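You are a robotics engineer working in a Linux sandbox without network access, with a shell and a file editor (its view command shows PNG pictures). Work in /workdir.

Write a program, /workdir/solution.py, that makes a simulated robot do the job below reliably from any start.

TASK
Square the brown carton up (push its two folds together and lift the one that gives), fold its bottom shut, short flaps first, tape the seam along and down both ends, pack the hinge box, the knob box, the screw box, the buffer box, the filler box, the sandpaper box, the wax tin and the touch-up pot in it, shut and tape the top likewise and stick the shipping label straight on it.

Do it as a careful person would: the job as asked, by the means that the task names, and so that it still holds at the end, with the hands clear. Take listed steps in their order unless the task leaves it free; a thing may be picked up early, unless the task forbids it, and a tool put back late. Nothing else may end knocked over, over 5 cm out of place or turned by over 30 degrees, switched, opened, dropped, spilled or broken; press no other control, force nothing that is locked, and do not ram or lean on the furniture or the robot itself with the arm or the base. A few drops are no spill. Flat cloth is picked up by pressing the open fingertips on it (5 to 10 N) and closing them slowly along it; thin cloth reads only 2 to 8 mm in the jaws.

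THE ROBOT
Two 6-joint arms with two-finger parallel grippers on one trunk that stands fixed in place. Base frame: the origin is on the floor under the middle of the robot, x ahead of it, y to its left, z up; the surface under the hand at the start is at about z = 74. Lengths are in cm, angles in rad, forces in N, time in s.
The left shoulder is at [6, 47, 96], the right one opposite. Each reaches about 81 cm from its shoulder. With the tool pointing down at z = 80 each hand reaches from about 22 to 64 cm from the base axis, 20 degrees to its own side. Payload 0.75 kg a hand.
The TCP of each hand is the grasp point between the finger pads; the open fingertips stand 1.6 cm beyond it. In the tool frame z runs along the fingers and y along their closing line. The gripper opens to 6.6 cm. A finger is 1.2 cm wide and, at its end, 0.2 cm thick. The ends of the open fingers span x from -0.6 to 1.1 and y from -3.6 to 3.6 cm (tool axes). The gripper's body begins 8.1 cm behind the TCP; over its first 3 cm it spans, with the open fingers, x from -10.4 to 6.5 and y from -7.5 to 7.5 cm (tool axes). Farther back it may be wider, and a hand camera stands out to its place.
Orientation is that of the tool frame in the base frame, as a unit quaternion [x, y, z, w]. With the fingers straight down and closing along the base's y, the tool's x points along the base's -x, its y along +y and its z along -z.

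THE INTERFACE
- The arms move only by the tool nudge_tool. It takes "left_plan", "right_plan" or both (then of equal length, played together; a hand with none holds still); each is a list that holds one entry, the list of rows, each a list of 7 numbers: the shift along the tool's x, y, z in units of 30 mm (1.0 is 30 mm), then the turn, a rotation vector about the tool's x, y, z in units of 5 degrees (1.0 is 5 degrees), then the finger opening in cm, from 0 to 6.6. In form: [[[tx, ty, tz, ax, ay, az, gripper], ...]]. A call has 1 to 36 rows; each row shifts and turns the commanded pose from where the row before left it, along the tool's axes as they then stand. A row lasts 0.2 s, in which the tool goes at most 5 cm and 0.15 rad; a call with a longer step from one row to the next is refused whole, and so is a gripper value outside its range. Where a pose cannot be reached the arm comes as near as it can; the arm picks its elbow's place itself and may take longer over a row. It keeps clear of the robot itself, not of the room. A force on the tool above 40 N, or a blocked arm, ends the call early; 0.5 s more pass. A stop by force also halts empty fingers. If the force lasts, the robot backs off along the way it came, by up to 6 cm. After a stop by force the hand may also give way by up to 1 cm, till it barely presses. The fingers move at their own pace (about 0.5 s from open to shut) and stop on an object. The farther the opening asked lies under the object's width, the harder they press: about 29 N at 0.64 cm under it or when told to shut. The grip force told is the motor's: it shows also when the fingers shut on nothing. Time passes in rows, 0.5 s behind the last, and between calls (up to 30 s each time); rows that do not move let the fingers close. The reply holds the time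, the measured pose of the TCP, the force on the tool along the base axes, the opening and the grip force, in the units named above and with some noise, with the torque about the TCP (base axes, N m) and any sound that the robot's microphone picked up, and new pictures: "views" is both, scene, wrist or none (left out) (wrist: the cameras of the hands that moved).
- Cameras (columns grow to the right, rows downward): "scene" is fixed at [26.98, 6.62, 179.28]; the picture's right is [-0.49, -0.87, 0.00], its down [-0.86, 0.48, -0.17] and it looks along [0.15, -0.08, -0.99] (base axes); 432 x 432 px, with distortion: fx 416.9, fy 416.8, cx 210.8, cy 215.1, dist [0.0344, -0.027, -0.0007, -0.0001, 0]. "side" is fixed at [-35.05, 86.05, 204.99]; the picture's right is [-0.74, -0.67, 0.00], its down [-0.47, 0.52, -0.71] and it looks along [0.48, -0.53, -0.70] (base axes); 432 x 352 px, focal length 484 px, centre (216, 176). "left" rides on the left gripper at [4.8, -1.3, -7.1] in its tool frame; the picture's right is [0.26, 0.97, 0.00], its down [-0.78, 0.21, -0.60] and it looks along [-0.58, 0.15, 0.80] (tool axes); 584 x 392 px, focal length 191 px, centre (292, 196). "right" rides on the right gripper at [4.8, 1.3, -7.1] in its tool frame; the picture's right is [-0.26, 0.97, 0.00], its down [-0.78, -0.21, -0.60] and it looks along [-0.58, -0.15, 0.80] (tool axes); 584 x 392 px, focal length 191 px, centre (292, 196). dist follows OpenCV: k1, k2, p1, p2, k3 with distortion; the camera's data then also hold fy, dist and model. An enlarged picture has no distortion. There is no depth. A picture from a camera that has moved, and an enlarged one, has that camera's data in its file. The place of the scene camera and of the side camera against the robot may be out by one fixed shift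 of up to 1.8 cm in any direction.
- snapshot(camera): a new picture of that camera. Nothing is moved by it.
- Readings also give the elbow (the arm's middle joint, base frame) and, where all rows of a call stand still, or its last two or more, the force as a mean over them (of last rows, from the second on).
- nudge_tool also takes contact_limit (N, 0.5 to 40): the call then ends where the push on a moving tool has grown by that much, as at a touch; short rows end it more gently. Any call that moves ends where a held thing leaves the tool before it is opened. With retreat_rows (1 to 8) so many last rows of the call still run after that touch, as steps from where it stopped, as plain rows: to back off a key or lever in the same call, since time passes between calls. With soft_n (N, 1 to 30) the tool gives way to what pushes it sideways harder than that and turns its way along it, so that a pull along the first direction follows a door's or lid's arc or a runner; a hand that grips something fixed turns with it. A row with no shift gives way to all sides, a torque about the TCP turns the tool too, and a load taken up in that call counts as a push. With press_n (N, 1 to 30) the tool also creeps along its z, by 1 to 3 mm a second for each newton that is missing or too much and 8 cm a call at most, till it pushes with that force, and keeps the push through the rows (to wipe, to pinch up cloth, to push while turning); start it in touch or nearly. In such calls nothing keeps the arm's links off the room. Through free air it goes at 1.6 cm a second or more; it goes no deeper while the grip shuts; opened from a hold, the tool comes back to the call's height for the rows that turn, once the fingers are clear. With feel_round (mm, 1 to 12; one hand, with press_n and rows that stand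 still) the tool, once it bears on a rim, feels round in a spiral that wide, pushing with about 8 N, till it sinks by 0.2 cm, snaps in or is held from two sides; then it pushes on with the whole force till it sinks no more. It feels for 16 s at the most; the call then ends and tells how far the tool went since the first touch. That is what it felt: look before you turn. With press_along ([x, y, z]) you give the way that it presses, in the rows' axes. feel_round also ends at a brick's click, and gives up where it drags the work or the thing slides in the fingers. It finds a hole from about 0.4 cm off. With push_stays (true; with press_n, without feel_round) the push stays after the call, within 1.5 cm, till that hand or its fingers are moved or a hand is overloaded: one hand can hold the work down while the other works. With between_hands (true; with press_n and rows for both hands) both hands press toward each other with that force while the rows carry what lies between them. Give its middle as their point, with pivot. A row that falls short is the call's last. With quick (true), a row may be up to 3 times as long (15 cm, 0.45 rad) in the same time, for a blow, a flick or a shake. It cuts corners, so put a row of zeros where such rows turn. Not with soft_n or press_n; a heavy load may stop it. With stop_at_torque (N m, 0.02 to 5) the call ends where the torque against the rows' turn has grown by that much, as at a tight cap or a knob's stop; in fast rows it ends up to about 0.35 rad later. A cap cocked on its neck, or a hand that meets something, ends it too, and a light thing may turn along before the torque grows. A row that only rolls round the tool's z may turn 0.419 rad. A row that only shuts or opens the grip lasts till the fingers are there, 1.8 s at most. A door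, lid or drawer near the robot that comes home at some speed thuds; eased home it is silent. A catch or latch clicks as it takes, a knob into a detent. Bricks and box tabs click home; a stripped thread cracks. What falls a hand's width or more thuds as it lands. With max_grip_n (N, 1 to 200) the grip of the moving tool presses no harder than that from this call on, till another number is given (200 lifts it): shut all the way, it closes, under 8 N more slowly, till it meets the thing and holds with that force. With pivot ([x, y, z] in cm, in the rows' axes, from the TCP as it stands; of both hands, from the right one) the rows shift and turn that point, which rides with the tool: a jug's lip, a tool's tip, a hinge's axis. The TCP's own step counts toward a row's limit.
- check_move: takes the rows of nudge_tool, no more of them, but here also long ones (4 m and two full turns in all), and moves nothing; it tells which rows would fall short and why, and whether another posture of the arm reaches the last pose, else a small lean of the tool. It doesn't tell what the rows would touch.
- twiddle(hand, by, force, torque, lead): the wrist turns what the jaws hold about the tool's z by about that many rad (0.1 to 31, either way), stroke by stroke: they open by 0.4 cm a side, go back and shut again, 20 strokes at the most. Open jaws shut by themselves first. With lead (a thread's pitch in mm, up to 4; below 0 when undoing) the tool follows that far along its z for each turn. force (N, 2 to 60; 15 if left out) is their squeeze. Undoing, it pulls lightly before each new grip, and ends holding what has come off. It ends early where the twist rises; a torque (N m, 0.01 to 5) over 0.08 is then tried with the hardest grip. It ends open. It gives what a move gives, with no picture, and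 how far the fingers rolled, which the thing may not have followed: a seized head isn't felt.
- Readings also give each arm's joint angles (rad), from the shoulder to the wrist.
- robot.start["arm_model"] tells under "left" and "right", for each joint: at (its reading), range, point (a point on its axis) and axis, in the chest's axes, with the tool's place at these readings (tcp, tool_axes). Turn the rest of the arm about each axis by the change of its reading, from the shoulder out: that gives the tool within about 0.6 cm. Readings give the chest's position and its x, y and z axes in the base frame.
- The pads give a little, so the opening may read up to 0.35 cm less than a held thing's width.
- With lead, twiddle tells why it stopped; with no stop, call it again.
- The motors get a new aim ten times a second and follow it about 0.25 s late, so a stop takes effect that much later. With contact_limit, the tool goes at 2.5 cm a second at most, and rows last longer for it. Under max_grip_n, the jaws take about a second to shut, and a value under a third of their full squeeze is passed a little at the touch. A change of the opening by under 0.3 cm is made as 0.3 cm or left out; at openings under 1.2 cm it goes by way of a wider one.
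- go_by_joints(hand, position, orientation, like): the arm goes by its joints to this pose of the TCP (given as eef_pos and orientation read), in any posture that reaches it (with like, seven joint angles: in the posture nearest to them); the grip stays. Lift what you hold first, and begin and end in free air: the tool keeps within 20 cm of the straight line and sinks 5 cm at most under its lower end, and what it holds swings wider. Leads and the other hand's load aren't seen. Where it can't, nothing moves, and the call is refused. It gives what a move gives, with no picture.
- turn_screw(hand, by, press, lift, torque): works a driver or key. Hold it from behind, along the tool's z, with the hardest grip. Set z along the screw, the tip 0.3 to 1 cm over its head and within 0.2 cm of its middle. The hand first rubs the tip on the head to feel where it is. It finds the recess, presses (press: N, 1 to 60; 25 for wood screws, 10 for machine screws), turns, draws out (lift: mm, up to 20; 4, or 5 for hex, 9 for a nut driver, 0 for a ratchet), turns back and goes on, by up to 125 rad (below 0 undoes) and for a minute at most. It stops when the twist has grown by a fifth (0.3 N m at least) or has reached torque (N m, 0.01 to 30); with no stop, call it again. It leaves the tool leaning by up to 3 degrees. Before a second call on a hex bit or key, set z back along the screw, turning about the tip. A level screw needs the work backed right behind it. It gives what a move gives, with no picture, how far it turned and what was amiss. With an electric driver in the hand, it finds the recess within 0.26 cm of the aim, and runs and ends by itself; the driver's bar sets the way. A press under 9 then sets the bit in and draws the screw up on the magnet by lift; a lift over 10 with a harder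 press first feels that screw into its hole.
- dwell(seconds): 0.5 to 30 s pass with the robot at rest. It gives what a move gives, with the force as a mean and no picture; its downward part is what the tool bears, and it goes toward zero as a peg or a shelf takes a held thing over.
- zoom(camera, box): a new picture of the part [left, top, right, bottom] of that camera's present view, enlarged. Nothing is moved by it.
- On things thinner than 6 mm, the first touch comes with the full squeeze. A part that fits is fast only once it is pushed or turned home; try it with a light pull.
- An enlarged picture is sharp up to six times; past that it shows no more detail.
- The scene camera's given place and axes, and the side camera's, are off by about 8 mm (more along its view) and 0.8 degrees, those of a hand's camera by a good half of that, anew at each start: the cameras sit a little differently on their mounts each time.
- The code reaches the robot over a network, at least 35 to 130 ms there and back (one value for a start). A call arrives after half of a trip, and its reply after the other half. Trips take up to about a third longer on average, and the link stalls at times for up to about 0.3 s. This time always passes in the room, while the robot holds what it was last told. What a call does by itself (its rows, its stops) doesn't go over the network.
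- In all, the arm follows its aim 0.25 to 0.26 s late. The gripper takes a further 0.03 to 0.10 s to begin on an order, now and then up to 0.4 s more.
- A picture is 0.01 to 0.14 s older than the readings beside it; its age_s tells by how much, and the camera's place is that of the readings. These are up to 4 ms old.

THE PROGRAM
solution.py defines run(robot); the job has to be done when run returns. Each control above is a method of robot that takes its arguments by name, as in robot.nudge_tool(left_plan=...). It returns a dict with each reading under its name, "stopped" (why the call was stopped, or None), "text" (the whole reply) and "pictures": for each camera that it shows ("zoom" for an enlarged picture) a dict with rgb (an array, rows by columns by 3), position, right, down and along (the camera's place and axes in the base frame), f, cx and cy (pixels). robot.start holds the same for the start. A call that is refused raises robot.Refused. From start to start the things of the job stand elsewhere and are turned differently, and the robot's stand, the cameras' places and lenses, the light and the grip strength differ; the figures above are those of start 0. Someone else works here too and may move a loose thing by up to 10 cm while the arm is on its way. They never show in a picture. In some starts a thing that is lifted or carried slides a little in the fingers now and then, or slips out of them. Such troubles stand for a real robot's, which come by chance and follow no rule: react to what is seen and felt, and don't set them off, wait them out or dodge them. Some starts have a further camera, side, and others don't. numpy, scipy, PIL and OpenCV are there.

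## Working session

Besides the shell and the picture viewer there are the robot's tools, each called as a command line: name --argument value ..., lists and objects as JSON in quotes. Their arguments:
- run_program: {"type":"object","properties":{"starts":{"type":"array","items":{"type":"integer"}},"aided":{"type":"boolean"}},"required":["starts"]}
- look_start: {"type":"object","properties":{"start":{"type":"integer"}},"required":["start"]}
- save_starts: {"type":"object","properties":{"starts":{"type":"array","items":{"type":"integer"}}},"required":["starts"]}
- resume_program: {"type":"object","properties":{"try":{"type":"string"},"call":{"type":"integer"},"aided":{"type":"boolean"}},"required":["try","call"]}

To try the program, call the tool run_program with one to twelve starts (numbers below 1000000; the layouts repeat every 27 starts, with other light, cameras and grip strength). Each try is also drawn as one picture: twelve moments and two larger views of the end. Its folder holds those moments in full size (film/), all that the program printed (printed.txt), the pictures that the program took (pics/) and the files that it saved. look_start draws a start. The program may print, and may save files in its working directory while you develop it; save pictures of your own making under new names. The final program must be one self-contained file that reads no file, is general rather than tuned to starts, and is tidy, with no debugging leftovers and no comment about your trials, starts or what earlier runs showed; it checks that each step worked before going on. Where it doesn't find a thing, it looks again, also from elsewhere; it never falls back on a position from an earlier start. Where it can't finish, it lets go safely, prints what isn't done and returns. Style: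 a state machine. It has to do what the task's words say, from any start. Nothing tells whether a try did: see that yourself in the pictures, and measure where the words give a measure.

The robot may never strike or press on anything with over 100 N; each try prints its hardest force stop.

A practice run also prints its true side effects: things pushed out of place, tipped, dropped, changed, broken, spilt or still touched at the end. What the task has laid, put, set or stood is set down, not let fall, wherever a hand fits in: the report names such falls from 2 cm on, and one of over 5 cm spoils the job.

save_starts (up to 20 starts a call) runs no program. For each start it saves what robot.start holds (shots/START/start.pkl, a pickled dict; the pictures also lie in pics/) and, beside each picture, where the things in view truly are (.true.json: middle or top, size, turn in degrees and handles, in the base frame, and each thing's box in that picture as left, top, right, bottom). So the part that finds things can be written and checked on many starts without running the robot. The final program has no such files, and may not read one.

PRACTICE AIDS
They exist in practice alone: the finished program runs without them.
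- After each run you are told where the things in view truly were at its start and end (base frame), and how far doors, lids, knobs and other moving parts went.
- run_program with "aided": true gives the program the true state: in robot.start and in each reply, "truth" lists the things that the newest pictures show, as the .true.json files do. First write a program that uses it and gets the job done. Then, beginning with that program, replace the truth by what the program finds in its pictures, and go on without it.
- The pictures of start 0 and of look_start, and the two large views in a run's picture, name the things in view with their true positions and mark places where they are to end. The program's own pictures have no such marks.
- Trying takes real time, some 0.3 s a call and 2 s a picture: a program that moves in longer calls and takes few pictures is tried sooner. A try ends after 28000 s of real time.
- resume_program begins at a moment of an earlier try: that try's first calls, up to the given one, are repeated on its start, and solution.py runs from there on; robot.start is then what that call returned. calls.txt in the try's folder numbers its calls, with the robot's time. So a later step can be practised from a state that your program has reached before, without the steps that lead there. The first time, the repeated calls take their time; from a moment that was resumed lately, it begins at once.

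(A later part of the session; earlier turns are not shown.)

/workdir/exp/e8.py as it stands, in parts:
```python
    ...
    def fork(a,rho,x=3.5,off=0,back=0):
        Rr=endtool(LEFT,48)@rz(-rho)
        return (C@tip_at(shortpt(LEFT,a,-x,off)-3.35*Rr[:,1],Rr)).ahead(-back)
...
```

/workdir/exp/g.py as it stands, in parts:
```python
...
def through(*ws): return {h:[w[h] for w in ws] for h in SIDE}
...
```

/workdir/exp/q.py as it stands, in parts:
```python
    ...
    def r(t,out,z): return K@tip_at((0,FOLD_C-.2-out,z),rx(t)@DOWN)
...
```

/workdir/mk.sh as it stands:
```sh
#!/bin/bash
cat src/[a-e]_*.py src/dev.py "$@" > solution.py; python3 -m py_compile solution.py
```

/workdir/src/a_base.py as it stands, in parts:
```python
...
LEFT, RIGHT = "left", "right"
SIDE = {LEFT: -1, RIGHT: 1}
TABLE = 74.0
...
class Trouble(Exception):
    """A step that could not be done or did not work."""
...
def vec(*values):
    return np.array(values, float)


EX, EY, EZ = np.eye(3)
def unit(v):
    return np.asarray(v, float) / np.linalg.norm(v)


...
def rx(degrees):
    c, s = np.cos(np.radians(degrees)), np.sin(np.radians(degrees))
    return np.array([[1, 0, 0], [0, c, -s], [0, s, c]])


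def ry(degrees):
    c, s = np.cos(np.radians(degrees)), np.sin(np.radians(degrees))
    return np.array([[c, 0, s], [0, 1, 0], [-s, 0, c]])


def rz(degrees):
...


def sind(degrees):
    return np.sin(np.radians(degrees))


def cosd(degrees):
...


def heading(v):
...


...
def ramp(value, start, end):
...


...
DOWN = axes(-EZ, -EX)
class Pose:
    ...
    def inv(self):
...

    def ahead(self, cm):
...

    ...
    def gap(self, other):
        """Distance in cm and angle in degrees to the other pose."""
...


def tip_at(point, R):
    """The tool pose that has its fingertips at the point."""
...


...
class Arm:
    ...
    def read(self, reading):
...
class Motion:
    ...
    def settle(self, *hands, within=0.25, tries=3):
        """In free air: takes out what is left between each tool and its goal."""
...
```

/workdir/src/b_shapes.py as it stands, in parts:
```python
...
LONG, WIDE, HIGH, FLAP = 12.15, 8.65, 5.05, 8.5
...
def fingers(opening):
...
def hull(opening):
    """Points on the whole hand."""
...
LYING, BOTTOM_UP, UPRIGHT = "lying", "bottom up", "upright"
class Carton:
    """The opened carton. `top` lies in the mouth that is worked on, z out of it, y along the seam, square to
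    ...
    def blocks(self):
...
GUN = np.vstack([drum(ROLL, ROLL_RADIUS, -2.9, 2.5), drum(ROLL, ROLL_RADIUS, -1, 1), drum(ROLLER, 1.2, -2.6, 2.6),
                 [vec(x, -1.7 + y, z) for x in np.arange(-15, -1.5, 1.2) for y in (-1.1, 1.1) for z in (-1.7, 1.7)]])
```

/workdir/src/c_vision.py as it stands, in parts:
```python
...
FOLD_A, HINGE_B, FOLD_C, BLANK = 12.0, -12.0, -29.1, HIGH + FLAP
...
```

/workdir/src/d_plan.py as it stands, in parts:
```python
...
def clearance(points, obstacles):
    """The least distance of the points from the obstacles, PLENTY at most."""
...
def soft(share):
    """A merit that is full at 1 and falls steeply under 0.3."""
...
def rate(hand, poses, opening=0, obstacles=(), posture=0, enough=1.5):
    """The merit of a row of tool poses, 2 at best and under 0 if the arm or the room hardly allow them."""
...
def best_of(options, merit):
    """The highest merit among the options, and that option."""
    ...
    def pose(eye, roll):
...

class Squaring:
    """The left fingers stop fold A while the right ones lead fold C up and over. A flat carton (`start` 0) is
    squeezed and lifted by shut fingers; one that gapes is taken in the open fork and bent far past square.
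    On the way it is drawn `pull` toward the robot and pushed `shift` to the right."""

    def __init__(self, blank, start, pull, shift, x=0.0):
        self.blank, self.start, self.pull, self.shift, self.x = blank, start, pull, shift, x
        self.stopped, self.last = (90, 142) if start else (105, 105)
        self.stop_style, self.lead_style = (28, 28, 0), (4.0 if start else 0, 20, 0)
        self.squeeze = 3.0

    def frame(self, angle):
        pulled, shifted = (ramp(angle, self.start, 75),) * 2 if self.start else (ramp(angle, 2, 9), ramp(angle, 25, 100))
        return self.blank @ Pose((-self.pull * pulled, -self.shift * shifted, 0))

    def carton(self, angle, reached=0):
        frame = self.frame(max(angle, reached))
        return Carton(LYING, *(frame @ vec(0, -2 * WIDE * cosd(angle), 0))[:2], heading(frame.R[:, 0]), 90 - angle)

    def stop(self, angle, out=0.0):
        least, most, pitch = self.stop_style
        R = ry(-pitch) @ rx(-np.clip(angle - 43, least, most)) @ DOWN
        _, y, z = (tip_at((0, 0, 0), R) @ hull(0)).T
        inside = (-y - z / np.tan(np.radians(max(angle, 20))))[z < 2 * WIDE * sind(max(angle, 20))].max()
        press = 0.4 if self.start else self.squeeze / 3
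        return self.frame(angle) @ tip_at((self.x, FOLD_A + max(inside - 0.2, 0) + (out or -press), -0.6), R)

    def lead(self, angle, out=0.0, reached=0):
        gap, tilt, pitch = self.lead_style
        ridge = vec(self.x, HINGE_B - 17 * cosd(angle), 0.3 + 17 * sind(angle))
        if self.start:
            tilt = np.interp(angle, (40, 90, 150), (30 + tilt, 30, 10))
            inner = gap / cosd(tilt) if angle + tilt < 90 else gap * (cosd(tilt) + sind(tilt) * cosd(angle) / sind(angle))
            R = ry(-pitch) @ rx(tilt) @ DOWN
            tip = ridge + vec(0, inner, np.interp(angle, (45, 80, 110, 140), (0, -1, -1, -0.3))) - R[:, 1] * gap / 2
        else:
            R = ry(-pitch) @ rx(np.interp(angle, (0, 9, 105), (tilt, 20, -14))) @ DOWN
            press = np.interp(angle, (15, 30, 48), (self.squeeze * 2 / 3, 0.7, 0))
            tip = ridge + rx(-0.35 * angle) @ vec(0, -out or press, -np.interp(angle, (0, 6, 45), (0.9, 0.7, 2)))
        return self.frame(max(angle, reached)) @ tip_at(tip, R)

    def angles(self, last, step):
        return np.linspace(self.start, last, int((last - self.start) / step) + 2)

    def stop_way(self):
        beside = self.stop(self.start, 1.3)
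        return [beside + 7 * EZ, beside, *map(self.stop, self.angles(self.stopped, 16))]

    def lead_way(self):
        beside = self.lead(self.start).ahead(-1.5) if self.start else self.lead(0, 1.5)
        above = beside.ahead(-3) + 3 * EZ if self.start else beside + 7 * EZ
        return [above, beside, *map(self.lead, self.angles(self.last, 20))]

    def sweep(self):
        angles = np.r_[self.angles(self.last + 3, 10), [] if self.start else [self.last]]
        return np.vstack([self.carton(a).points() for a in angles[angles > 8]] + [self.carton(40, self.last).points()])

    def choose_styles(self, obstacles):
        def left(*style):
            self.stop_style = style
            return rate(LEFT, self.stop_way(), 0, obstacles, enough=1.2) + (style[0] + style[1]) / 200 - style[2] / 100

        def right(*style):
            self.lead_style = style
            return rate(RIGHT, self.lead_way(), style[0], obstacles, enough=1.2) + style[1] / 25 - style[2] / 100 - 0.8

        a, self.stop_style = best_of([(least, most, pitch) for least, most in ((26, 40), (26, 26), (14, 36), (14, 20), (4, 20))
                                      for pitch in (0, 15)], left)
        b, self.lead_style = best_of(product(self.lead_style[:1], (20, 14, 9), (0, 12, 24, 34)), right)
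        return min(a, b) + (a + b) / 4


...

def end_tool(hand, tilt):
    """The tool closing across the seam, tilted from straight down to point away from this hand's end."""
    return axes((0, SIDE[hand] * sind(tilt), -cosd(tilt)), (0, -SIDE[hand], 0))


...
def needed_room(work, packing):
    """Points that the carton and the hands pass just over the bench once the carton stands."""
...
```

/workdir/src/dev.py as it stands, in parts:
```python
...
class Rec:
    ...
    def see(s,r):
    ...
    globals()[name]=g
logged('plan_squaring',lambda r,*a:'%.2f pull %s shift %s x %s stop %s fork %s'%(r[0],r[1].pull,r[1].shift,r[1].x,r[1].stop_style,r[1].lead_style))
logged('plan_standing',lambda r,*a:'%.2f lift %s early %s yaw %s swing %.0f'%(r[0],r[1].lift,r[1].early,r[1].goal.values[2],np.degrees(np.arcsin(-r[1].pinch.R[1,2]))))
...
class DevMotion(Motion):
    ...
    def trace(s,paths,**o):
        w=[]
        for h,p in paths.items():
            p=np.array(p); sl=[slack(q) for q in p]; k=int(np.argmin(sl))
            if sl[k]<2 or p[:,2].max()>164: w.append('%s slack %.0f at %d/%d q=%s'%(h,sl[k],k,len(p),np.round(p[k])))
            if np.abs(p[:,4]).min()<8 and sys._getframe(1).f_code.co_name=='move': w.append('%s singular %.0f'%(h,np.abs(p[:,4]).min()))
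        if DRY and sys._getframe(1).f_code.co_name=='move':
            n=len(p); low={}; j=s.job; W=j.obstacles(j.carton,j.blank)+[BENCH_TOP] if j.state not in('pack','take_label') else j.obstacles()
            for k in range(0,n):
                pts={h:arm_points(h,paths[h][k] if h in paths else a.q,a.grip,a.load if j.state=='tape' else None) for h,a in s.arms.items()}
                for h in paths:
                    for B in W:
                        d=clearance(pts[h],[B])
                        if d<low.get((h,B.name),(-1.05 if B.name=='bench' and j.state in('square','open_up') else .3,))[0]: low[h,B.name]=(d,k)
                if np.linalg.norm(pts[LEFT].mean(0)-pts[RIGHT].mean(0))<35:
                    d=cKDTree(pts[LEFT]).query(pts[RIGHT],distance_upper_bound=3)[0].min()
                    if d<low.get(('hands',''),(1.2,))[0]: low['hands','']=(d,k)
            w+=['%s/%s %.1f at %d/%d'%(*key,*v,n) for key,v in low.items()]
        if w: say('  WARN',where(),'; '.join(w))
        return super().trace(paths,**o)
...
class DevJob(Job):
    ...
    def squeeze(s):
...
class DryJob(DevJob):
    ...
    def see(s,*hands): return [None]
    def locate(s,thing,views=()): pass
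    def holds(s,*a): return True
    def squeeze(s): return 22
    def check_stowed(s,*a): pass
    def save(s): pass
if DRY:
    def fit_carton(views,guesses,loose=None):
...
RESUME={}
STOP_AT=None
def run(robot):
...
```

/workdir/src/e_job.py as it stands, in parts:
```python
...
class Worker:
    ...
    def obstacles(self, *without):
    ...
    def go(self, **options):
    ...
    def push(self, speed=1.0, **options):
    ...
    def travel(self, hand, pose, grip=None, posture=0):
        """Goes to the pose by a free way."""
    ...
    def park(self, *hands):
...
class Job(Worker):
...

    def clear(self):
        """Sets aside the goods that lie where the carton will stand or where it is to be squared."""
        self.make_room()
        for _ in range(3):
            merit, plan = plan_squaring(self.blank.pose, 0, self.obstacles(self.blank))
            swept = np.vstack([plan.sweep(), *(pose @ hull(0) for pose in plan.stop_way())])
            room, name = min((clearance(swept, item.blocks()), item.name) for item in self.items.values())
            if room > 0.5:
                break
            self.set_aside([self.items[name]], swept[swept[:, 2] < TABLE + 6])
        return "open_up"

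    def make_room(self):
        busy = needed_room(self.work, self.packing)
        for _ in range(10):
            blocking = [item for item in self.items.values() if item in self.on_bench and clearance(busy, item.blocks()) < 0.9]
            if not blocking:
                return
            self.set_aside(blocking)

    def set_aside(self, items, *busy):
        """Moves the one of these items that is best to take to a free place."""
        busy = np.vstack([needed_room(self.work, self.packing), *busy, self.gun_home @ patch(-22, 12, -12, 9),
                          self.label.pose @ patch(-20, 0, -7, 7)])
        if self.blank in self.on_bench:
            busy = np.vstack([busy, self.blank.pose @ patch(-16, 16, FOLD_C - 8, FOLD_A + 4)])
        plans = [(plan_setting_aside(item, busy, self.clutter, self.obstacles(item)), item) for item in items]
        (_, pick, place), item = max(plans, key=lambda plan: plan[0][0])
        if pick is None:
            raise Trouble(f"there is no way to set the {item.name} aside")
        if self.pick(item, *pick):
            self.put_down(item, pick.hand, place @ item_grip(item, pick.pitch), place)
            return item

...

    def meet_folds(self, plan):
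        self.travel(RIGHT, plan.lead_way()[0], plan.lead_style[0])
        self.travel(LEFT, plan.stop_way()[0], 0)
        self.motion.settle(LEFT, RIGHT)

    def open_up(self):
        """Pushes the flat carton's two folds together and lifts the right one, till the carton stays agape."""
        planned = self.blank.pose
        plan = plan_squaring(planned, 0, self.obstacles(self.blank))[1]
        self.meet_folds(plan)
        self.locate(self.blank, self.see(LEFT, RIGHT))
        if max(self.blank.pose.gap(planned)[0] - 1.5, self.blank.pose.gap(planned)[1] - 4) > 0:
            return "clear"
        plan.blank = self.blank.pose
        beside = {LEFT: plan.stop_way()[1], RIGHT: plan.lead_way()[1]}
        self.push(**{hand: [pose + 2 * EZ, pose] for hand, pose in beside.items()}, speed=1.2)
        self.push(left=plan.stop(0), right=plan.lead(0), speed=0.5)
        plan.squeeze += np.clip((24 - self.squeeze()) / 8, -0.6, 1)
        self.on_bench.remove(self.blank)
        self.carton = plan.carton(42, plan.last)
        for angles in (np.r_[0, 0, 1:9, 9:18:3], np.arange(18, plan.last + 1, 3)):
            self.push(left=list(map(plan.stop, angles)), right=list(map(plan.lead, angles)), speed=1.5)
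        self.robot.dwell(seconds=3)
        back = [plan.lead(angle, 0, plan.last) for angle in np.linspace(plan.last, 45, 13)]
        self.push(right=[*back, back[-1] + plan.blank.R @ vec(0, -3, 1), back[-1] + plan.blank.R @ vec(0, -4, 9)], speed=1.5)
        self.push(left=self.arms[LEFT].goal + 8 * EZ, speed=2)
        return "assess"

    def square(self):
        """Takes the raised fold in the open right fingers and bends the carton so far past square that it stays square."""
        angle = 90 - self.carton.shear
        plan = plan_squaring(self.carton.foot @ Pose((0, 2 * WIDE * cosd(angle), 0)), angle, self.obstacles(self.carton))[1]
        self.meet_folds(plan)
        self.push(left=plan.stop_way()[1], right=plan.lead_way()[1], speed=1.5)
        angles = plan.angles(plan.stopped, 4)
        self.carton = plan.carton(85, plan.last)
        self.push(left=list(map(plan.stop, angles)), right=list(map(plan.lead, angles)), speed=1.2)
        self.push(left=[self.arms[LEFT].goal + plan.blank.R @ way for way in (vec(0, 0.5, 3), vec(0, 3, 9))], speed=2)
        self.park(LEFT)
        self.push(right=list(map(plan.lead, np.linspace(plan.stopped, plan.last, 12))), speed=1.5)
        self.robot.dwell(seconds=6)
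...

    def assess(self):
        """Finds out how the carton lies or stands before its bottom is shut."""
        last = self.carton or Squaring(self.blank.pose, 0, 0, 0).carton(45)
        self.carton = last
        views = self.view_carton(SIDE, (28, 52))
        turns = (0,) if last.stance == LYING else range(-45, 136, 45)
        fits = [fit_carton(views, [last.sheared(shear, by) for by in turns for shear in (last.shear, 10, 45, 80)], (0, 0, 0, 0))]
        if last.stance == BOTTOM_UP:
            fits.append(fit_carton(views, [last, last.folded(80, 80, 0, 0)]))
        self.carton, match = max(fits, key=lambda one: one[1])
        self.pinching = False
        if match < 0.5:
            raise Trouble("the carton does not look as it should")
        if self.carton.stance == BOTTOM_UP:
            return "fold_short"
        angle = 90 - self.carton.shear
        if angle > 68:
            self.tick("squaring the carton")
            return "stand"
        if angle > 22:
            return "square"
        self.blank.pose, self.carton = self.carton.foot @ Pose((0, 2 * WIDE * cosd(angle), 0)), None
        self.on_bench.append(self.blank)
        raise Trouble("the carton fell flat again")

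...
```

```bash
cd /workdir; grep -E "^(Z|T|RESULT|FAIL)|NOTE" runs/076_start29/log.txt | cut -c1-200
```

```text
Z -0.10812069705106353 -0.10290296098219187
T [41. -3.5 74. ] [[178.0, 2.0], 0, [41.0, -3.5, 74.2]]
RESULT (28, 20, 0.2, 0.9, 2.6) [-0.02 1.01 14.8 ] F 13 [[170.4, 9.6], 0, [41.3, -3.3, 74.2]]
RESULT (28, 20, 0.35, 0.9, 2.6) [0.28 0.7 15.18] F 13 [[170.3, 9.7], 0, [41.2, -2.9, 74.2]]
RESULT (28, 20, 0.5, 0.9, 2.6) [0.77 0.8 6.05] F 8 [[178.0, 2.0], 3, [41.0, -1.5, 74.8]]
RESULT (28, 20, 0.65, 0.9, 2.6) [0.58 0.81 17.3 ] F 17 [[178.0, 2.0], 3, [41.4, -1.0, 74.8]]
RESULT (28, 20, 0.8, 0.9, 2.6) [1.07 0.93 3.32] F 2 [[178.0, 2.0], 0, [41.4, 0.6, 74.2]]
RESULT (28, 20, 0.45, 0.3, 2.6) [0.03 0.32 16.02] F 15 [[178.0, 2.0], 3, [41.7, 0.8, 74.8]]
RESULT (28, 20, 0.45, 0.5, 2.6) [0.34 0.64 16.33] F 14 [[178.0, 2.0], 3, [41.8, 1.2, 74.8]]
RESULT (28, 20, 0.45, 0.7, 2.6) [0.3 0.82 14.42] F 13 [[170.7, 9.3], 0, [41.7, 1.7, 74.2]]
RESULT (28, 20, 0.45, 1.1, 2.6) [0.32 1. 14.18] F 12 [[170.6, 9.4], 0, [41.5, 2.2, 74.2]]
RESULT (28, 20, 0.45, 1.3, 2.6) [0.3 1.35 3.49] F 2 [[178.0, 2.0], 0, [41.4, 1.9, 74.2]]
RESULT (28, 20, 0.45, 0.9, 1.4) [0.34 0.68 7.4 ] F 8 [[178.0, 2.0], 3, [41.5, 2.1, 74.8]]
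RESULT (14, 14, 0.45, 0.9, 2.6) [0.27 0.78 13.9 ] F 13 [[178.0, 2.0], 2, [41.8, 2.5, 74.7]]
RESULT (14, 9, 0.45, 0.9, 2.6) [0.08 0.71 13.76] F 13 [[178.0, 2.0], 3, [41.8, 2.8, 74.8]]
RESULT (5, 20, 0.45, 0.9, 2.6) [0.81 1.08 4.81] F 2 [[178.0, 2.0], 0, [41.7, 4.1, 74.2]]
RESULT (40, 35, 0.45, 0.9, 2.6) [0.35 0.65 14.14] F 13 [[170.0, 10.0], 0, [42.1, 4.3, 74.2]]
RESULT (28, 20, 0.0, 1.0, 2.6) [0.06 0.59 13.74] F 12 [[178.0, 2.0], 3, [41.8, 4.8, 74.8]]
RESULT (28, 20, 0.5, 0.0, 2.6) [0.32 0.02 16.41] F 15 [[178.0, 2.0], 3, [41.7, 5.1, 74.8]]
```

```bash
cd /workdir; cp -r src src_c9; python3 - <<'E'
s=open('src/d_plan.py').read()
a=s.index('class Squaring:'); b=s.index('def end_tool(')
new='''class Squaring:
    """The left fingers stop fold A while the right ones lead fold C up and over, so far that the carton springs
    back to square; on the way it is pushed `shift` to the right. A flat carton (`start` 0) only gives if the tips
    of the shut fingers squeeze it right on its two crease lines; one that gapes is taken in the open fork."""

    STOPPED, LAST = 92, 142
    CREASES = {LEFT: 0.25, RIGHT: 0.9}

    def __init__(self, blank, start, shift, x=0.0):
        self.blank, self.start, self.shift, self.x = blank, start, shift, x
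        self.stop_style, self.lead_style = (27, 27, 0), (22, 0)
        self.gap, self.squeeze = (4.0, 0.8) if start else (0, 3.3)
        self.heights = dict(self.CREASES)

    def frame(self, angle):
        return self.blank @ Pose((0, -self.shift * ramp(angle, np.clip(self.start, 30, 60), 85), 0))

    def carton(self, angle, reached=0):
        frame = self.frame(max(angle, reached))
        return Carton(LYING, *(frame @ vec(0, -2 * WIDE * cosd(angle), 0))[:2], heading(frame.R[:, 0]), 90 - angle)

    def press(self, angle):
        """How far each hand aims into the carton."""
        return np.interp(angle, (12, 30, 50), (self.squeeze / 2, 0.8, 0.4))

    def stop(self, angle, out=None):
        least, most, pitch = self.stop_style
        R = ry(-pitch * ramp(angle, 20, 60)) @ rx(-np.clip(angle - 43, least, most)) @ DOWN
        _, y, z = (tip_at((0, 0, 0), R) @ hull(0)).T
        inside = (-y - z / np.tan(np.radians(max(angle, 20))))[z < 2 * WIDE * sind(max(angle, 20))].max()
        out = max(inside, 0.2) + (-self.press(angle) if out is None else out)
        height = np.interp(angle, (15, 40), (self.heights[LEFT], self.heights[LEFT] - 0.3))
        return self.frame(angle) @ tip_at((self.x, FOLD_A + out, height), R)

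    def lead(self, angle, out=None, reached=0):
        tilt, pitch = self.lead_style
        along = vec(0, -cosd(angle), sind(angle))
        ridge = vec(self.x, HINGE_B, 0.3) + 17.1 * along
        if self.start:
            tilt = np.interp(angle, (40, 90, 150), (28 + tilt, 30, 10))
            inner = 1 / cosd(tilt) if angle + tilt < 90 else cosd(tilt) + sind(tilt) * cosd(angle) / sind(angle)
            R = ry(-pitch) @ rx(tilt) @ DOWN
            sunk = np.interp(angle, (45, 80, 110, 140), (0, 1, 1, 0.3))
            tip = ridge + vec(0, self.gap * inner, -sunk) - R[:, 1] * self.gap / 2
        else:
            R = ry(-pitch * ramp(angle, 30, 90)) @ rx(np.interp(angle, (30, 90, 150), (tilt, 24, 18))) @ DOWN
            tip = ridge + vec(0, -0.2, np.interp(angle, (0, 6), (self.heights[RIGHT] - 0.3, 0)))
            tip += unit(vec(self.x, FOLD_A, 0.3) - ridge) * (self.press(angle) if out is None else -out)
            tip -= along * np.interp(angle, (8, 40, 85, 105, 135), (0, 0.4, 0.9, 0.9, 0.2))
        return self.frame(max(angle, reached)) @ tip_at(tip, R)

    def angles(self, last, step):
        return np.linspace(self.start, last, int((last - self.start) / step) + 2)

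    def stop_way(self):
        beside = self.stop(self.start, 1.3)
        return [beside + 7 * EZ, beside, *map(self.stop, self.angles(self.STOPPED, 16))]

    def lead_way(self):
        beside = self.lead(self.start).ahead(-1.5) if self.start else self.lead(0, 1.3)
        above = beside.ahead(-3) + 3 * EZ if self.start else beside + 7 * EZ
        return [above, beside, *map(self.lead, self.angles(self.LAST, 20))]

    def sweep(self):
        angles = self.angles(self.LAST + 3, 10)
        return np.vstack([self.carton(max(a, 3)).points() for a in angles] + [self.carton(60, self.LAST).points()])

    def room(self):
        """The points near the bench that the carton and the hands pass through."""
        hands = [pose @ hull(0) for pose in self.stop_way()[1::2]] + [self.lead_way()[1] @ hull(self.gap)]
        points = np.vstack([self.sweep(), *hands])
        return points[points[:, 2] < TABLE + 9]

    def choose_styles(self, obstacles):
        def left(*style):
            self.stop_style = style
            return rate(LEFT, self.stop_way(), 0, obstacles, enough=1.2) + (style[0] + style[1]) / 200 - style[2] / 100

        def right(*style):
            self.lead_style = style
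            return rate(RIGHT, self.lead_way(), self.gap, obstacles, enough=1.0) + style[0] / 40 - style[1] / 100 - 0.5

        tilts = [(27, 40), (27, 27)] + [(14, 36), (14, 20), (4, 20)] * bool(self.start)
        a, self.stop_style = best_of([(*tilt, pitch) for tilt in tilts for pitch in (0, 15)], left)
        b, self.lead_style = best_of(product((22, 14, 9) if self.start else (27, 20), (0, 12, 24, 34)), right)
        return min(a, b) + (a + b) / 4


def plan_squaring(blank, start, obstacles, goods=(), slide=False):
    """The merit and the plan. The goods can be set aside and, with `slide`, the flat carton be slid to a better
    place first; it should come to lie where both arms work well."""
    def place(pull, push, shift):
        plan = Squaring(blank @ Pose((-pull, push, 0)), start, shift)
        x, y, _ = plan.frame(plan.LAST).p
        room = plan.room()
        effort = (pull + push) / 15 + 0.5 * bool(pull + push) + shift / 60
        effort += 0.4 * sum(clearance(room, good.blocks()) < 0.9 for good in goods)
        return 1.5 * soft((clearance(room, obstacles) + 0.2) / 1.4) - abs(x - 40) / 25 - abs(y + 10) / 25 - effort, plan

    slides = product((0, 3, 6, 9), (0, 2.5, 4.5, 6.5)) if slide else [(0, 0)]
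    places = [place(*way, shift) for way in slides for shift in range(0, 10 if start else 25, 3)]
    plans = [(merit - abs(x) / 20, Squaring(plan.blank, start, plan.shift, x))
             for merit, plan in sorted(places, key=lambda pair: -pair[0])[:8] for x in (0, -2.5, 2)]
    return max(((merit + plan.choose_styles(obstacles), plan) for merit, plan in plans), key=lambda pair: pair[0])


def plan_sliding(blank, goal, obstacles):
    """The hand and its way that drag the flat carton along under the open fingertips."""
    def way(hand, roll, pitch):
        R = ry(-pitch) @ DOWN @ rz(roll)
        return [pose @ tip_at((0, HINGE_B + 3.5, 0.2), R) for pose in (blank, goal)]

    options = product(SIDE, (0, -45, 45, -90, 90), (0, 15))
    option = best_of(options, lambda *o: rate(o[0], [way(*o)[0] + 7 * EZ, *way(*o)], 5, obstacles) - abs(o[1]) / 300 - o[2] / 30)[1]
    return option[0], way(*option)


'''
open('src/d_plan.py','w').write(s[:a]+new+s[b:])

s=open('src/e_job.py').read()
a=s.index('    def clear(self):'); b=s.index('    def set_aside(')
s=s[:a]+'''    def clear(self):
        """Sets aside the goods that are in the way and slides the flat carton to where there is room to square it."""
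        busy = needed_room(self.work, self.packing)
        goods = [item for item in self.items.values() if clearance(busy, item.blocks()) > 0.9]
        plan = plan_squaring(self.blank.pose, 0, self.obstacles(self.blank, *self.items.values()), goods, True)[1]
        self.make_room(plan.room())
        if plan.blank.gap(self.blank.pose)[0] < 1.5:
            return "open_up"
        hand, (first, last) = plan_sliding(self.blank.pose, plan.blank, self.obstacles(self.blank))
        self.park(LEFT if hand == RIGHT else RIGHT)
        self.travel(hand, first + 7 * EZ, 5)
        self.push(**{hand: [first + 2.5 * EZ, first, last, last + 3 * EZ]})
        self.blank.pose = plan.blank
        self.go(**{hand: last + 16 * EZ})
        self.locate(self.blank, self.see(hand))
        return "clear"

    def make_room(self, *more):
        busy = np.vstack([needed_room(self.work, self.packing), *more])
        for _ in range(10):
            blocking = [item for item in self.items.values() if item in self.on_bench and clearance(busy, item.blocks()) < 0.9]
            if not blocking:
                return
            self.set_aside(blocking, *more)

'''+s[b:]
a=s.index('    def meet_folds('); b=s.index('    def assess(')
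s=s[:a]+'''    def meet_folds(self, plan):
        self.travel(RIGHT, plan.lead_way()[0], plan.gap)
        self.travel(LEFT, plan.stop_way()[0], 0)
        self.motion.settle(LEFT, RIGHT)

    def open_up(self):
        """Pushes the flat carton's two folds together and lifts the right one, which gives."""
        planned = self.blank.pose
        merit, plan = plan_squaring(planned, 0, self.obstacles(self.blank))
        self.meet_folds(plan)
        self.locate(self.blank, self.see(LEFT, RIGHT))
        if max(self.blank.pose.gap(planned)[0] - 1.5, self.blank.pose.gap(planned)[1] - 4) > 0:
            return "clear"
        plan.blank = self.blank.pose
        beside = {LEFT: plan.stop_way()[1], RIGHT: plan.lead_way()[1]}
        self.push(**{hand: pose + 1.2 * EZ for hand, pose in beside.items()}, speed=1.5)
        self.push(**{hand: pose + (-0.6 - plan.heights[hand]) * EZ for hand, pose in beside.items()}, speed=0.5)
        bench = {hand: arm.tip[2] for hand, arm in self.arms.items()}
        for lower, higher in ((0, 0), (0, 0.12), (0.1, -0.1), (-0.1, 0.05), (0.15, 0.2)):
            if self.gives(plan, {LEFT: bench[LEFT] + plan.CREASES[LEFT] - lower, RIGHT: bench[RIGHT] + plan.CREASES[RIGHT] + higher}):
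                self.on_bench.remove(self.blank)
                return self.bend(plan, 30)
        self.push(**{hand: pose + 7 * EZ for hand, pose in beside.items()}, speed=2)
        raise Trouble("the flat carton does not give")

    def gives(self, plan, heights):
        """Squeezes the folds with the fingertips at these heights and lifts; lets go again unless the folds come closer."""
        left, right = self.arms.values()
        plan.heights = {hand: height - TABLE for hand, height in heights.items()}
        for out in (1.3, 0.9, 0.6, 0.3, 0):
            self.push(left=plan.stop(0, out), right=plan.lead(0, out))
            for hand, arm in self.arms.items():
                plan.heights[hand] += 0.7 * (heights[hand] - arm.tip[2]) * (out < 1)
        self.push(left=plan.stop(0), right=plan.lead(0), speed=0.5)
        flat, angles = np.linalg.norm(left.tip - right.tip), np.r_[1:9, 9:31:3]
        if flat > FOLD_A - FOLD_C - 1.2 and self.squeeze() > 8:
            self.push(left=list(map(plan.stop, angles)), right=list(map(plan.lead, angles)), speed=1.5)
            if np.linalg.norm(left.tip - right.tip) < flat - 0.8:
                return True
            self.push(left=list(map(plan.stop, angles[::-2])), right=list(map(plan.lead, angles[::-2])), speed=2)
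        self.push(left=plan.stop(0, 1.6), right=plan.lead(0, 1.6))
        return False

    def square(self):
        """Takes the raised fold of the gaping carton in the open right fingers."""
        angle = 90 - self.carton.shear
        plan = plan_squaring(self.carton.foot @ Pose((0, 2 * WIDE * cosd(angle), 0)), angle, self.obstacles(self.carton))[1]
        self.meet_folds(plan)
        self.push(left=plan.stop_way()[1], right=plan.lead_way()[1], speed=1.5)
        return self.bend(plan, angle)

    def bend(self, plan, angle):
        """Leads the fold so far past square that the carton stays square."""
        angles = np.linspace(angle, plan.STOPPED, 18)
        self.carton = plan.carton(85, plan.LAST)
        self.push(left=list(map(plan.stop, angles)), right=list(map(plan.lead, angles)), speed=1.5)
        self.push(left=[self.arms[LEFT].goal + plan.blank.R @ way for way in (vec(0, 1, 2), vec(0, 4, 9))], speed=2)
        self.park(LEFT)
        self.push(right=list(map(plan.lead, np.linspace(plan.STOPPED, plan.LAST, 14))), speed=1.5)
        self.robot.dwell(seconds=6)
        self.push(right=[*map(plan.lead, np.linspace(plan.LAST, 86, 12)), plan.lead(86).ahead(-7)], speed=1.5)
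        return "assess"

'''+s[b:]
s=s.replace("Squaring(self.blank.pose, 0, 0, 0).carton(45)","Squaring(self.blank.pose, 0, 0).carton(45)")
open('src/e_job.py','w').write(s)
s=open('src/dev.py').read()
s=s.replace("'%.2f pull %s shift %s x %s stop %s fork %s'%(r[0],r[1].pull,r[1].shift,","'%.2f slide %s shift %s x %s stop %s fork %s'%(r[0],(a[0].inv()@r[1].blank).p[:2],r[1].shift,")
s=s.replace("    def squeeze(s): return 22\n","    def squeeze(s): return 22\n    def gives(s,plan,h):\n        a=np.r_[0:31:5]; s.push(left=list(map(plan.stop,a)),right=list(map(plan.lead,a))); return True\n")
s=s.replace("j.state in('square','open_up')","j.state in('square','open_up','clear')")
open('src/dev.py','w').write(s)
E
./mk.sh; cat dry.py; cat lg.sh; sed -i 's/^STOP_AT=None/STOP_AT=os.environ.get("STOP")/' src/dev.py; ./mk.sh; STOP=fold_short python3 dry.py all >/dev/null; for k in $(seq 0 26); do echo "== $k $(grep -E 'plan_squaring|plan_setting|plan_standing|WARN|FAIL|ROUTE' /tmp/dry/$k/log.txt | sed 's/  PLAN plan_//; s/setting_aside \([a-z-]*\) [a-z]* \([-0-9.]*\).*/aside \1 \2/; s/np.float64//g; s/lift.*//' | cut -c1-100 | tr '\n' '|')"; done | grep -v "FAIL survey"
```

```text
import os,sys,runpy,pickle,subprocess
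if sys.argv[1]=='one':
    k=sys.argv[2]; os.environ['DRY']=k
    class R:
        start=pickle.load(open('/workdir/shots/%s/start.pkl'%k,'rb'))
        class Refused(Exception): pass
        def __getattr__(s,n): return lambda **k: {}
    os.makedirs('/tmp/dry/'+k,exist_ok=True); os.chdir('/tmp/dry/'+k)
    runpy.run_path('/workdir/solution.py')['run'](R())
else:
    from concurrent.futures import ThreadPoolExecutor
    ks=range(27) if sys.argv[1]=='all' else sys.argv[1].split(',')
    list(ThreadPoolExecutor(2).map(lambda k:subprocess.run([sys.executable,'/workdir/dry.py','one',str(k)],env=dict(os.environ,OMP_NUM_THREADS='1',OPENBLAS_NUM_THREADS='1')),ks))
#!/bin/bash
# lg.sh runprefix start from-pattern
f=$(ls -d runs/$1*_start$2 | tail -1)/log.txt
awk "/${3:-STATE}/{f=1} f" $f | grep -v "^END" | cut -c1-${4:-190} | head -${5:-60}
== 0 squaring 4.62 slide [0. 0.] shift 0 x 0 stop (27, 40, 0) fork (27, 0) 2.4s|aside hinge 7.02|squaring 4.62 slide [0. 0.] shift 0 x 0 stop (27, 40, 0) fork (27, 0) 1.2s|  WARN open_up:1746 right/tape gun 0.3 at 5/6|standing 2.33 |
== 1 squaring 4.64 slide [0. 0.] shift 6 x 0 stop (27, 40, 0) fork (27, 0) 2.5s|squaring 4.64 slide [0. 0.] shift 6 x 0 stop (27, 40, 0) fork (27, 0) 1.5s|  WARN open_up:1746 right/tape gun 0.3 at 5/6|standing 2.33 |
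== 2 squaring 4.04 slide [0. 0.] shift 6 x -2.5 stop (27, 40, 0) fork (27, 0) 2.5s|aside hinge 7.12|aside knob 7.37|aside hinge 7.12|squaring 4.26 slide [0. 0.] shift 6 x 0 stop (27, 40, 0) fork (20, 0) 1.4s|  WARN open_up:1746 right/tape gun 0.3 at 5/6|standing 2.33 |
== 3 squaring 4.49 slide [0. 0.] shift 6 x 0 stop (27, 40, 0) fork (27, 0) 2.4s|aside hinge 6.98|squaring 4.49 slide [0. 0.] shift 6 x 0 stop (27, 40, 0) fork (27, 0) 1.2s|standing 2.33 |
== 4 squaring 4.41 slide [0. 0.] shift 0 x 0 stop (27, 40, 0) fork (27, 0) 2.2s|aside hinge 7.21|aside knob 7.03|aside knob 7.03|squaring 4.41 slide [0. 0.] shift 0 x 0 stop (27, 40, 0) fork (27, 0) 1.1s|standing 2.33 |
== 5 squaring 4.03 slide [0. 0.] shift 3 x 0 stop (27, 40, 0) fork (20, 0) 2.1s|aside hinge 7.04|aside knob 7.12|aside screw 6.14|aside hinge 7.04|aside screw 6.14|aside screw 5.44|squaring 4.03 slide [0. 0.] shift 3 x 0 stop (27, 40, 0) fork (20, 0) 1.2s|  WARN open_up:1746 right/tape gun -0.0 at 5/6|standing 2.23 |
== 6 squaring 3.94 slide [0. 0.] shift 12 x 0 stop (27, 40, 0) fork (27, 0) 2.5s|aside hinge 7.04|aside wax 7.36|aside hinge 6.31|squaring 4.34 slide [0. 0.] shift 12 x 0 stop (27, 40, 0) fork (27, 0) 1.4s|  WARN open_up:1746 right/tape gun 0.3 at 5/6|standing 2.33 |
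== 8 squaring 3.25 slide [-9. 0.] shift 6 x 0 stop (27, 40, 0) fork (27, 0) 2.5s|aside hinge 6.92|aside knob 7.45|aside hinge 6.30|squaring 4.35 slide [0. 0.] shift 6 x 0 stop (27, 40, 0) fork (27, 0) 2.4s|squaring 4.35 slide [0. 0.] shift 6 x 0 stop (27, 40, 0) fork (27, 0) 1.2s|  WARN open_up:1746 right/tape gun 0.3 at 5/6|  WARN gives:2326 right/tape gun 0.2 at 1/15|standing 2.33 |
== 12 squaring 3.92 slide [0. 0.] shift 3 x 0 stop (27, 27, 0) fork (27, 0) 2.1s|aside hinge 6.71|aside knob 7.47|aside filler 6.08|aside hinge 6.71|aside filler 6.08|aside filler 5.88|squaring 3.92 slide [0. 0.] shift 3 x 0 stop (27, 27, 0) fork (27, 0) 1.2s|standing 2.23 |
== 13 squaring 4.22 slide [0. 0.] shift 0 x 0 stop (27, 40, 0) fork (27, 0) 2.4s|aside hinge 7.04|aside screw 7.07|aside wax 5.19|aside hinge 6.60|aside wax 5.19|aside wax 5.19|squaring 4.61 slide [0. 0.] shift 0 x 0 stop (27, 27, 0) fork (27, 0) 1.2s|  WARN open_up:1746 right/tape gun 0.3 at 5/6|standing 2.33 |
== 14 squaring 4.62 slide [0. 0.] shift 0 x 0 stop (27, 40, 0) fork (27, 0) 2.4s|aside hinge 6.38|aside knob 7.08|aside hinge 6.34|squaring 4.62 slide [0. 0.] shift 0 x 0 stop (27, 40, 0) fork (27, 0) 1.2s|  WARN open_up:1746 right/tape gun 0.3 at 5/6|standing 2.33 |
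== 15 squaring 4.34 slide [0. 0.] shift 12 x 0 stop (27, 40, 0) fork (27, 0) 2.6s|aside hinge 6.68|squaring 4.34 slide [0. 0.] shift 12 x 0 stop (27, 40, 0) fork (27, 0) 1.5s|  WARN open_up:1746 right/tape gun 0.3 at 5/6|standing 2.33 |
== 16 squaring 4.05 slide [0. 0.] shift 15 x 0 stop (27, 40, 0) fork (27, 0) 2.6s|aside hinge 6.48|squaring 4.00 slide [0. 0.] shift 15 x 0 stop (27, 40, 0) fork (27, 0) 1.5s|  WARN open_up:1746 left/knob box 0.1 at 5/6; right/tape gun 0.3 at 5/6|  WARN gives:2326 left/knob box 0.3 at 0/15|standing 2.33 |
== 17 squaring 3.75 slide [0. 0.] shift 3 x 0 stop (27, 40, 0) fork (27, 0) 2.4s|aside hinge 7.18|aside knob 7.27|aside touch-up 7.35|aside hinge 7.18|aside knob 7.12|aside knob 7.12|squaring 3.75 slide [0. 0.] shift 3 x 0 stop (27, 40, 0) fork (27, 0) 1.2s|  WARN open_up:1746 right/tape gun 0.0 at 5/6|  WARN gives:2326 right/tape gun -0.2 at 0/15|standing 2.33 |
== 18 squaring 3.39 slide [-6. 0.] shift 0 x 0 stop (27, 27, 0) fork (27, 0) 2.4s|aside hinge 7.38|aside knob 7.47|aside screw 7.23|aside hinge 7.03|aside screw 6.97|aside screw 6.97|squaring 4.29 slide [0. 0.] shift 0 x 0 stop (27, 27, 0) fork (27, 0) 2.5s|squaring 4.29 slide [0. 0.] shift 0 x 0 stop (27, 27, 0) fork (27, 0) 1.2s|standing 2.23 |
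== 20 squaring 2.93 slide [-6. 2.5] shift 9 x 0 stop (27, 40, 0) fork (27, 0) 2.7s|aside buffer 7.31|aside filler 7.07|aside filler 6.77|squaring 4.39 slide [0. 0.] shift 9 x 0 stop (27, 40, 0) fork (27, 0) 2.7s|squaring 4.39 slide [0. 0.] shift 9 x 0 stop (27, 40, 0) fork (27, 0) 1.5s|  WARN open_up:1746 right/tape gun 0.0 at 5/6|  WARN gives:2326 right/tape gun -0.2 at 0/15|standing 2.33 |
== 21 squaring 4.70 slide [0. 0.] shift 0 x 0 stop (27, 40, 0) fork (27, 0) 2.5s|aside hinge 6.09|aside knob 7.14|aside hinge 6.79|squaring 4.70 slide [0. 0.] shift 0 x 0 stop (27, 40, 0) fork (27, 0) 1.3s|  WARN open_up:1746 right/tape gun 0.3 at 5/6|standing 2.33 |
== 23 squaring 4.13 slide [0. 0.] shift 9 x 0 stop (27, 40, 0) fork (20, 0) 2.6s|aside knob 7.43|squaring 4.13 slide [0. 0.] shift 9 x 0 stop (27, 40, 0) fork (20, 0) 1.4s|  WARN open_up:1746 right/tape gun -0.0 at 5/6|standing 2.33 |
== 24 squaring 4.08 slide [0. 0.] shift 9 x 0 stop (27, 40, 0) fork (27, 0) 2.5s|aside knob 7.45|squaring 4.48 slide [0. 0.] shift 9 x 0 stop (27, 40, 0) fork (27, 0) 1.3s|standing 2.33 |
== 25 squaring 4.21 slide [0. 0.] shift 18 x -2.5 stop (27, 40, 0) fork (27, 0) 2.6s|aside hinge 7.35|squaring 4.21 slide [0. 0.] shift 18 x -2.5 stop (27, 40, 0) fork (27, 0) 1.5s|standing 2.33 |
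== 26 squaring 4.05 slide [0. 0.] shift 15 x 0 stop (27, 40, 0) fork (27, 0) 2.7s|aside wax 7.39|squaring 4.45 slide [0. 0.] shift 15 x 0 stop (27, 40, 0) fork (27, 0) 1.5s|  WARN open_up:1746 right/tape gun 0.3 at 5/6|standing 2.33 |
```

```bash
cd /workdir; python3 - <<'E'
s=open('src/d_plan.py').read()
s=s.replace("""        beside = self.stop(self.start, 1.3)
        return""","""        beside = self.stop(self.start, 1.3) + -self.CREASES[LEFT] * EZ
        return""")
s=s.replace("else self.lead(0, 1.3)\n","else self.lead(0, 1.3) + -self.CREASES[RIGHT] * EZ\n")
s=s.replace("self.gap, obstacles, enough=1.0) + style[0] / 40 - style[1] / 100 - 0.5","self.gap, obstacles) + style[0] / 40 - style[1] / 100 - 0.5")
s=s.replace("soft((clearance(room, obstacles) + 0.2) / 1.4)","soft(clearance(room, obstacles) / 1.4)")
open('src/d_plan.py','w').write(s)
s=open('src/e_job.py').read()
s=s.replace("pose + 1.2 * EZ for hand, pose in beside.items()}, speed=1.5)","pose + 2 * EZ for hand, pose in beside.items()}, speed=1.5)")
s=s.replace("pose + (-0.6 - plan.heights[hand]) * EZ for","pose + -0.6 * EZ for")
s=s.replace("merit, plan = plan_squaring(planned, 0, self.obstacles(self.blank))","plan = plan_squaring(planned, 0, self.obstacles(self.blank))[1]")
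open('src/e_job.py','w').write(s)
E
./mk.sh; cat > st.sh <<'E'
#!/bin/bash
# st.sh runprefix : one-line-ish summary of each start
for d in runs/$1*_start*; do echo "== $d"; grep -E "^STATE|^FAIL|^END|NOTE|CARTON|GUN|STOWED|SEARCH|WARN|ROUTE${2:+|$2}" $d/log.txt | sed 's/np.float64//g; s/ (the readings are.*//' | awk '/^STATE/{printf "%s%s@%s",(p?" ":""),$2,$3;p=1;next}{if(p)print "";p=0;print}END{if(p)print ""}' | cut -c1-${3:-210}; done
E
chmod +x st.sh
```

```text
(no output)
```

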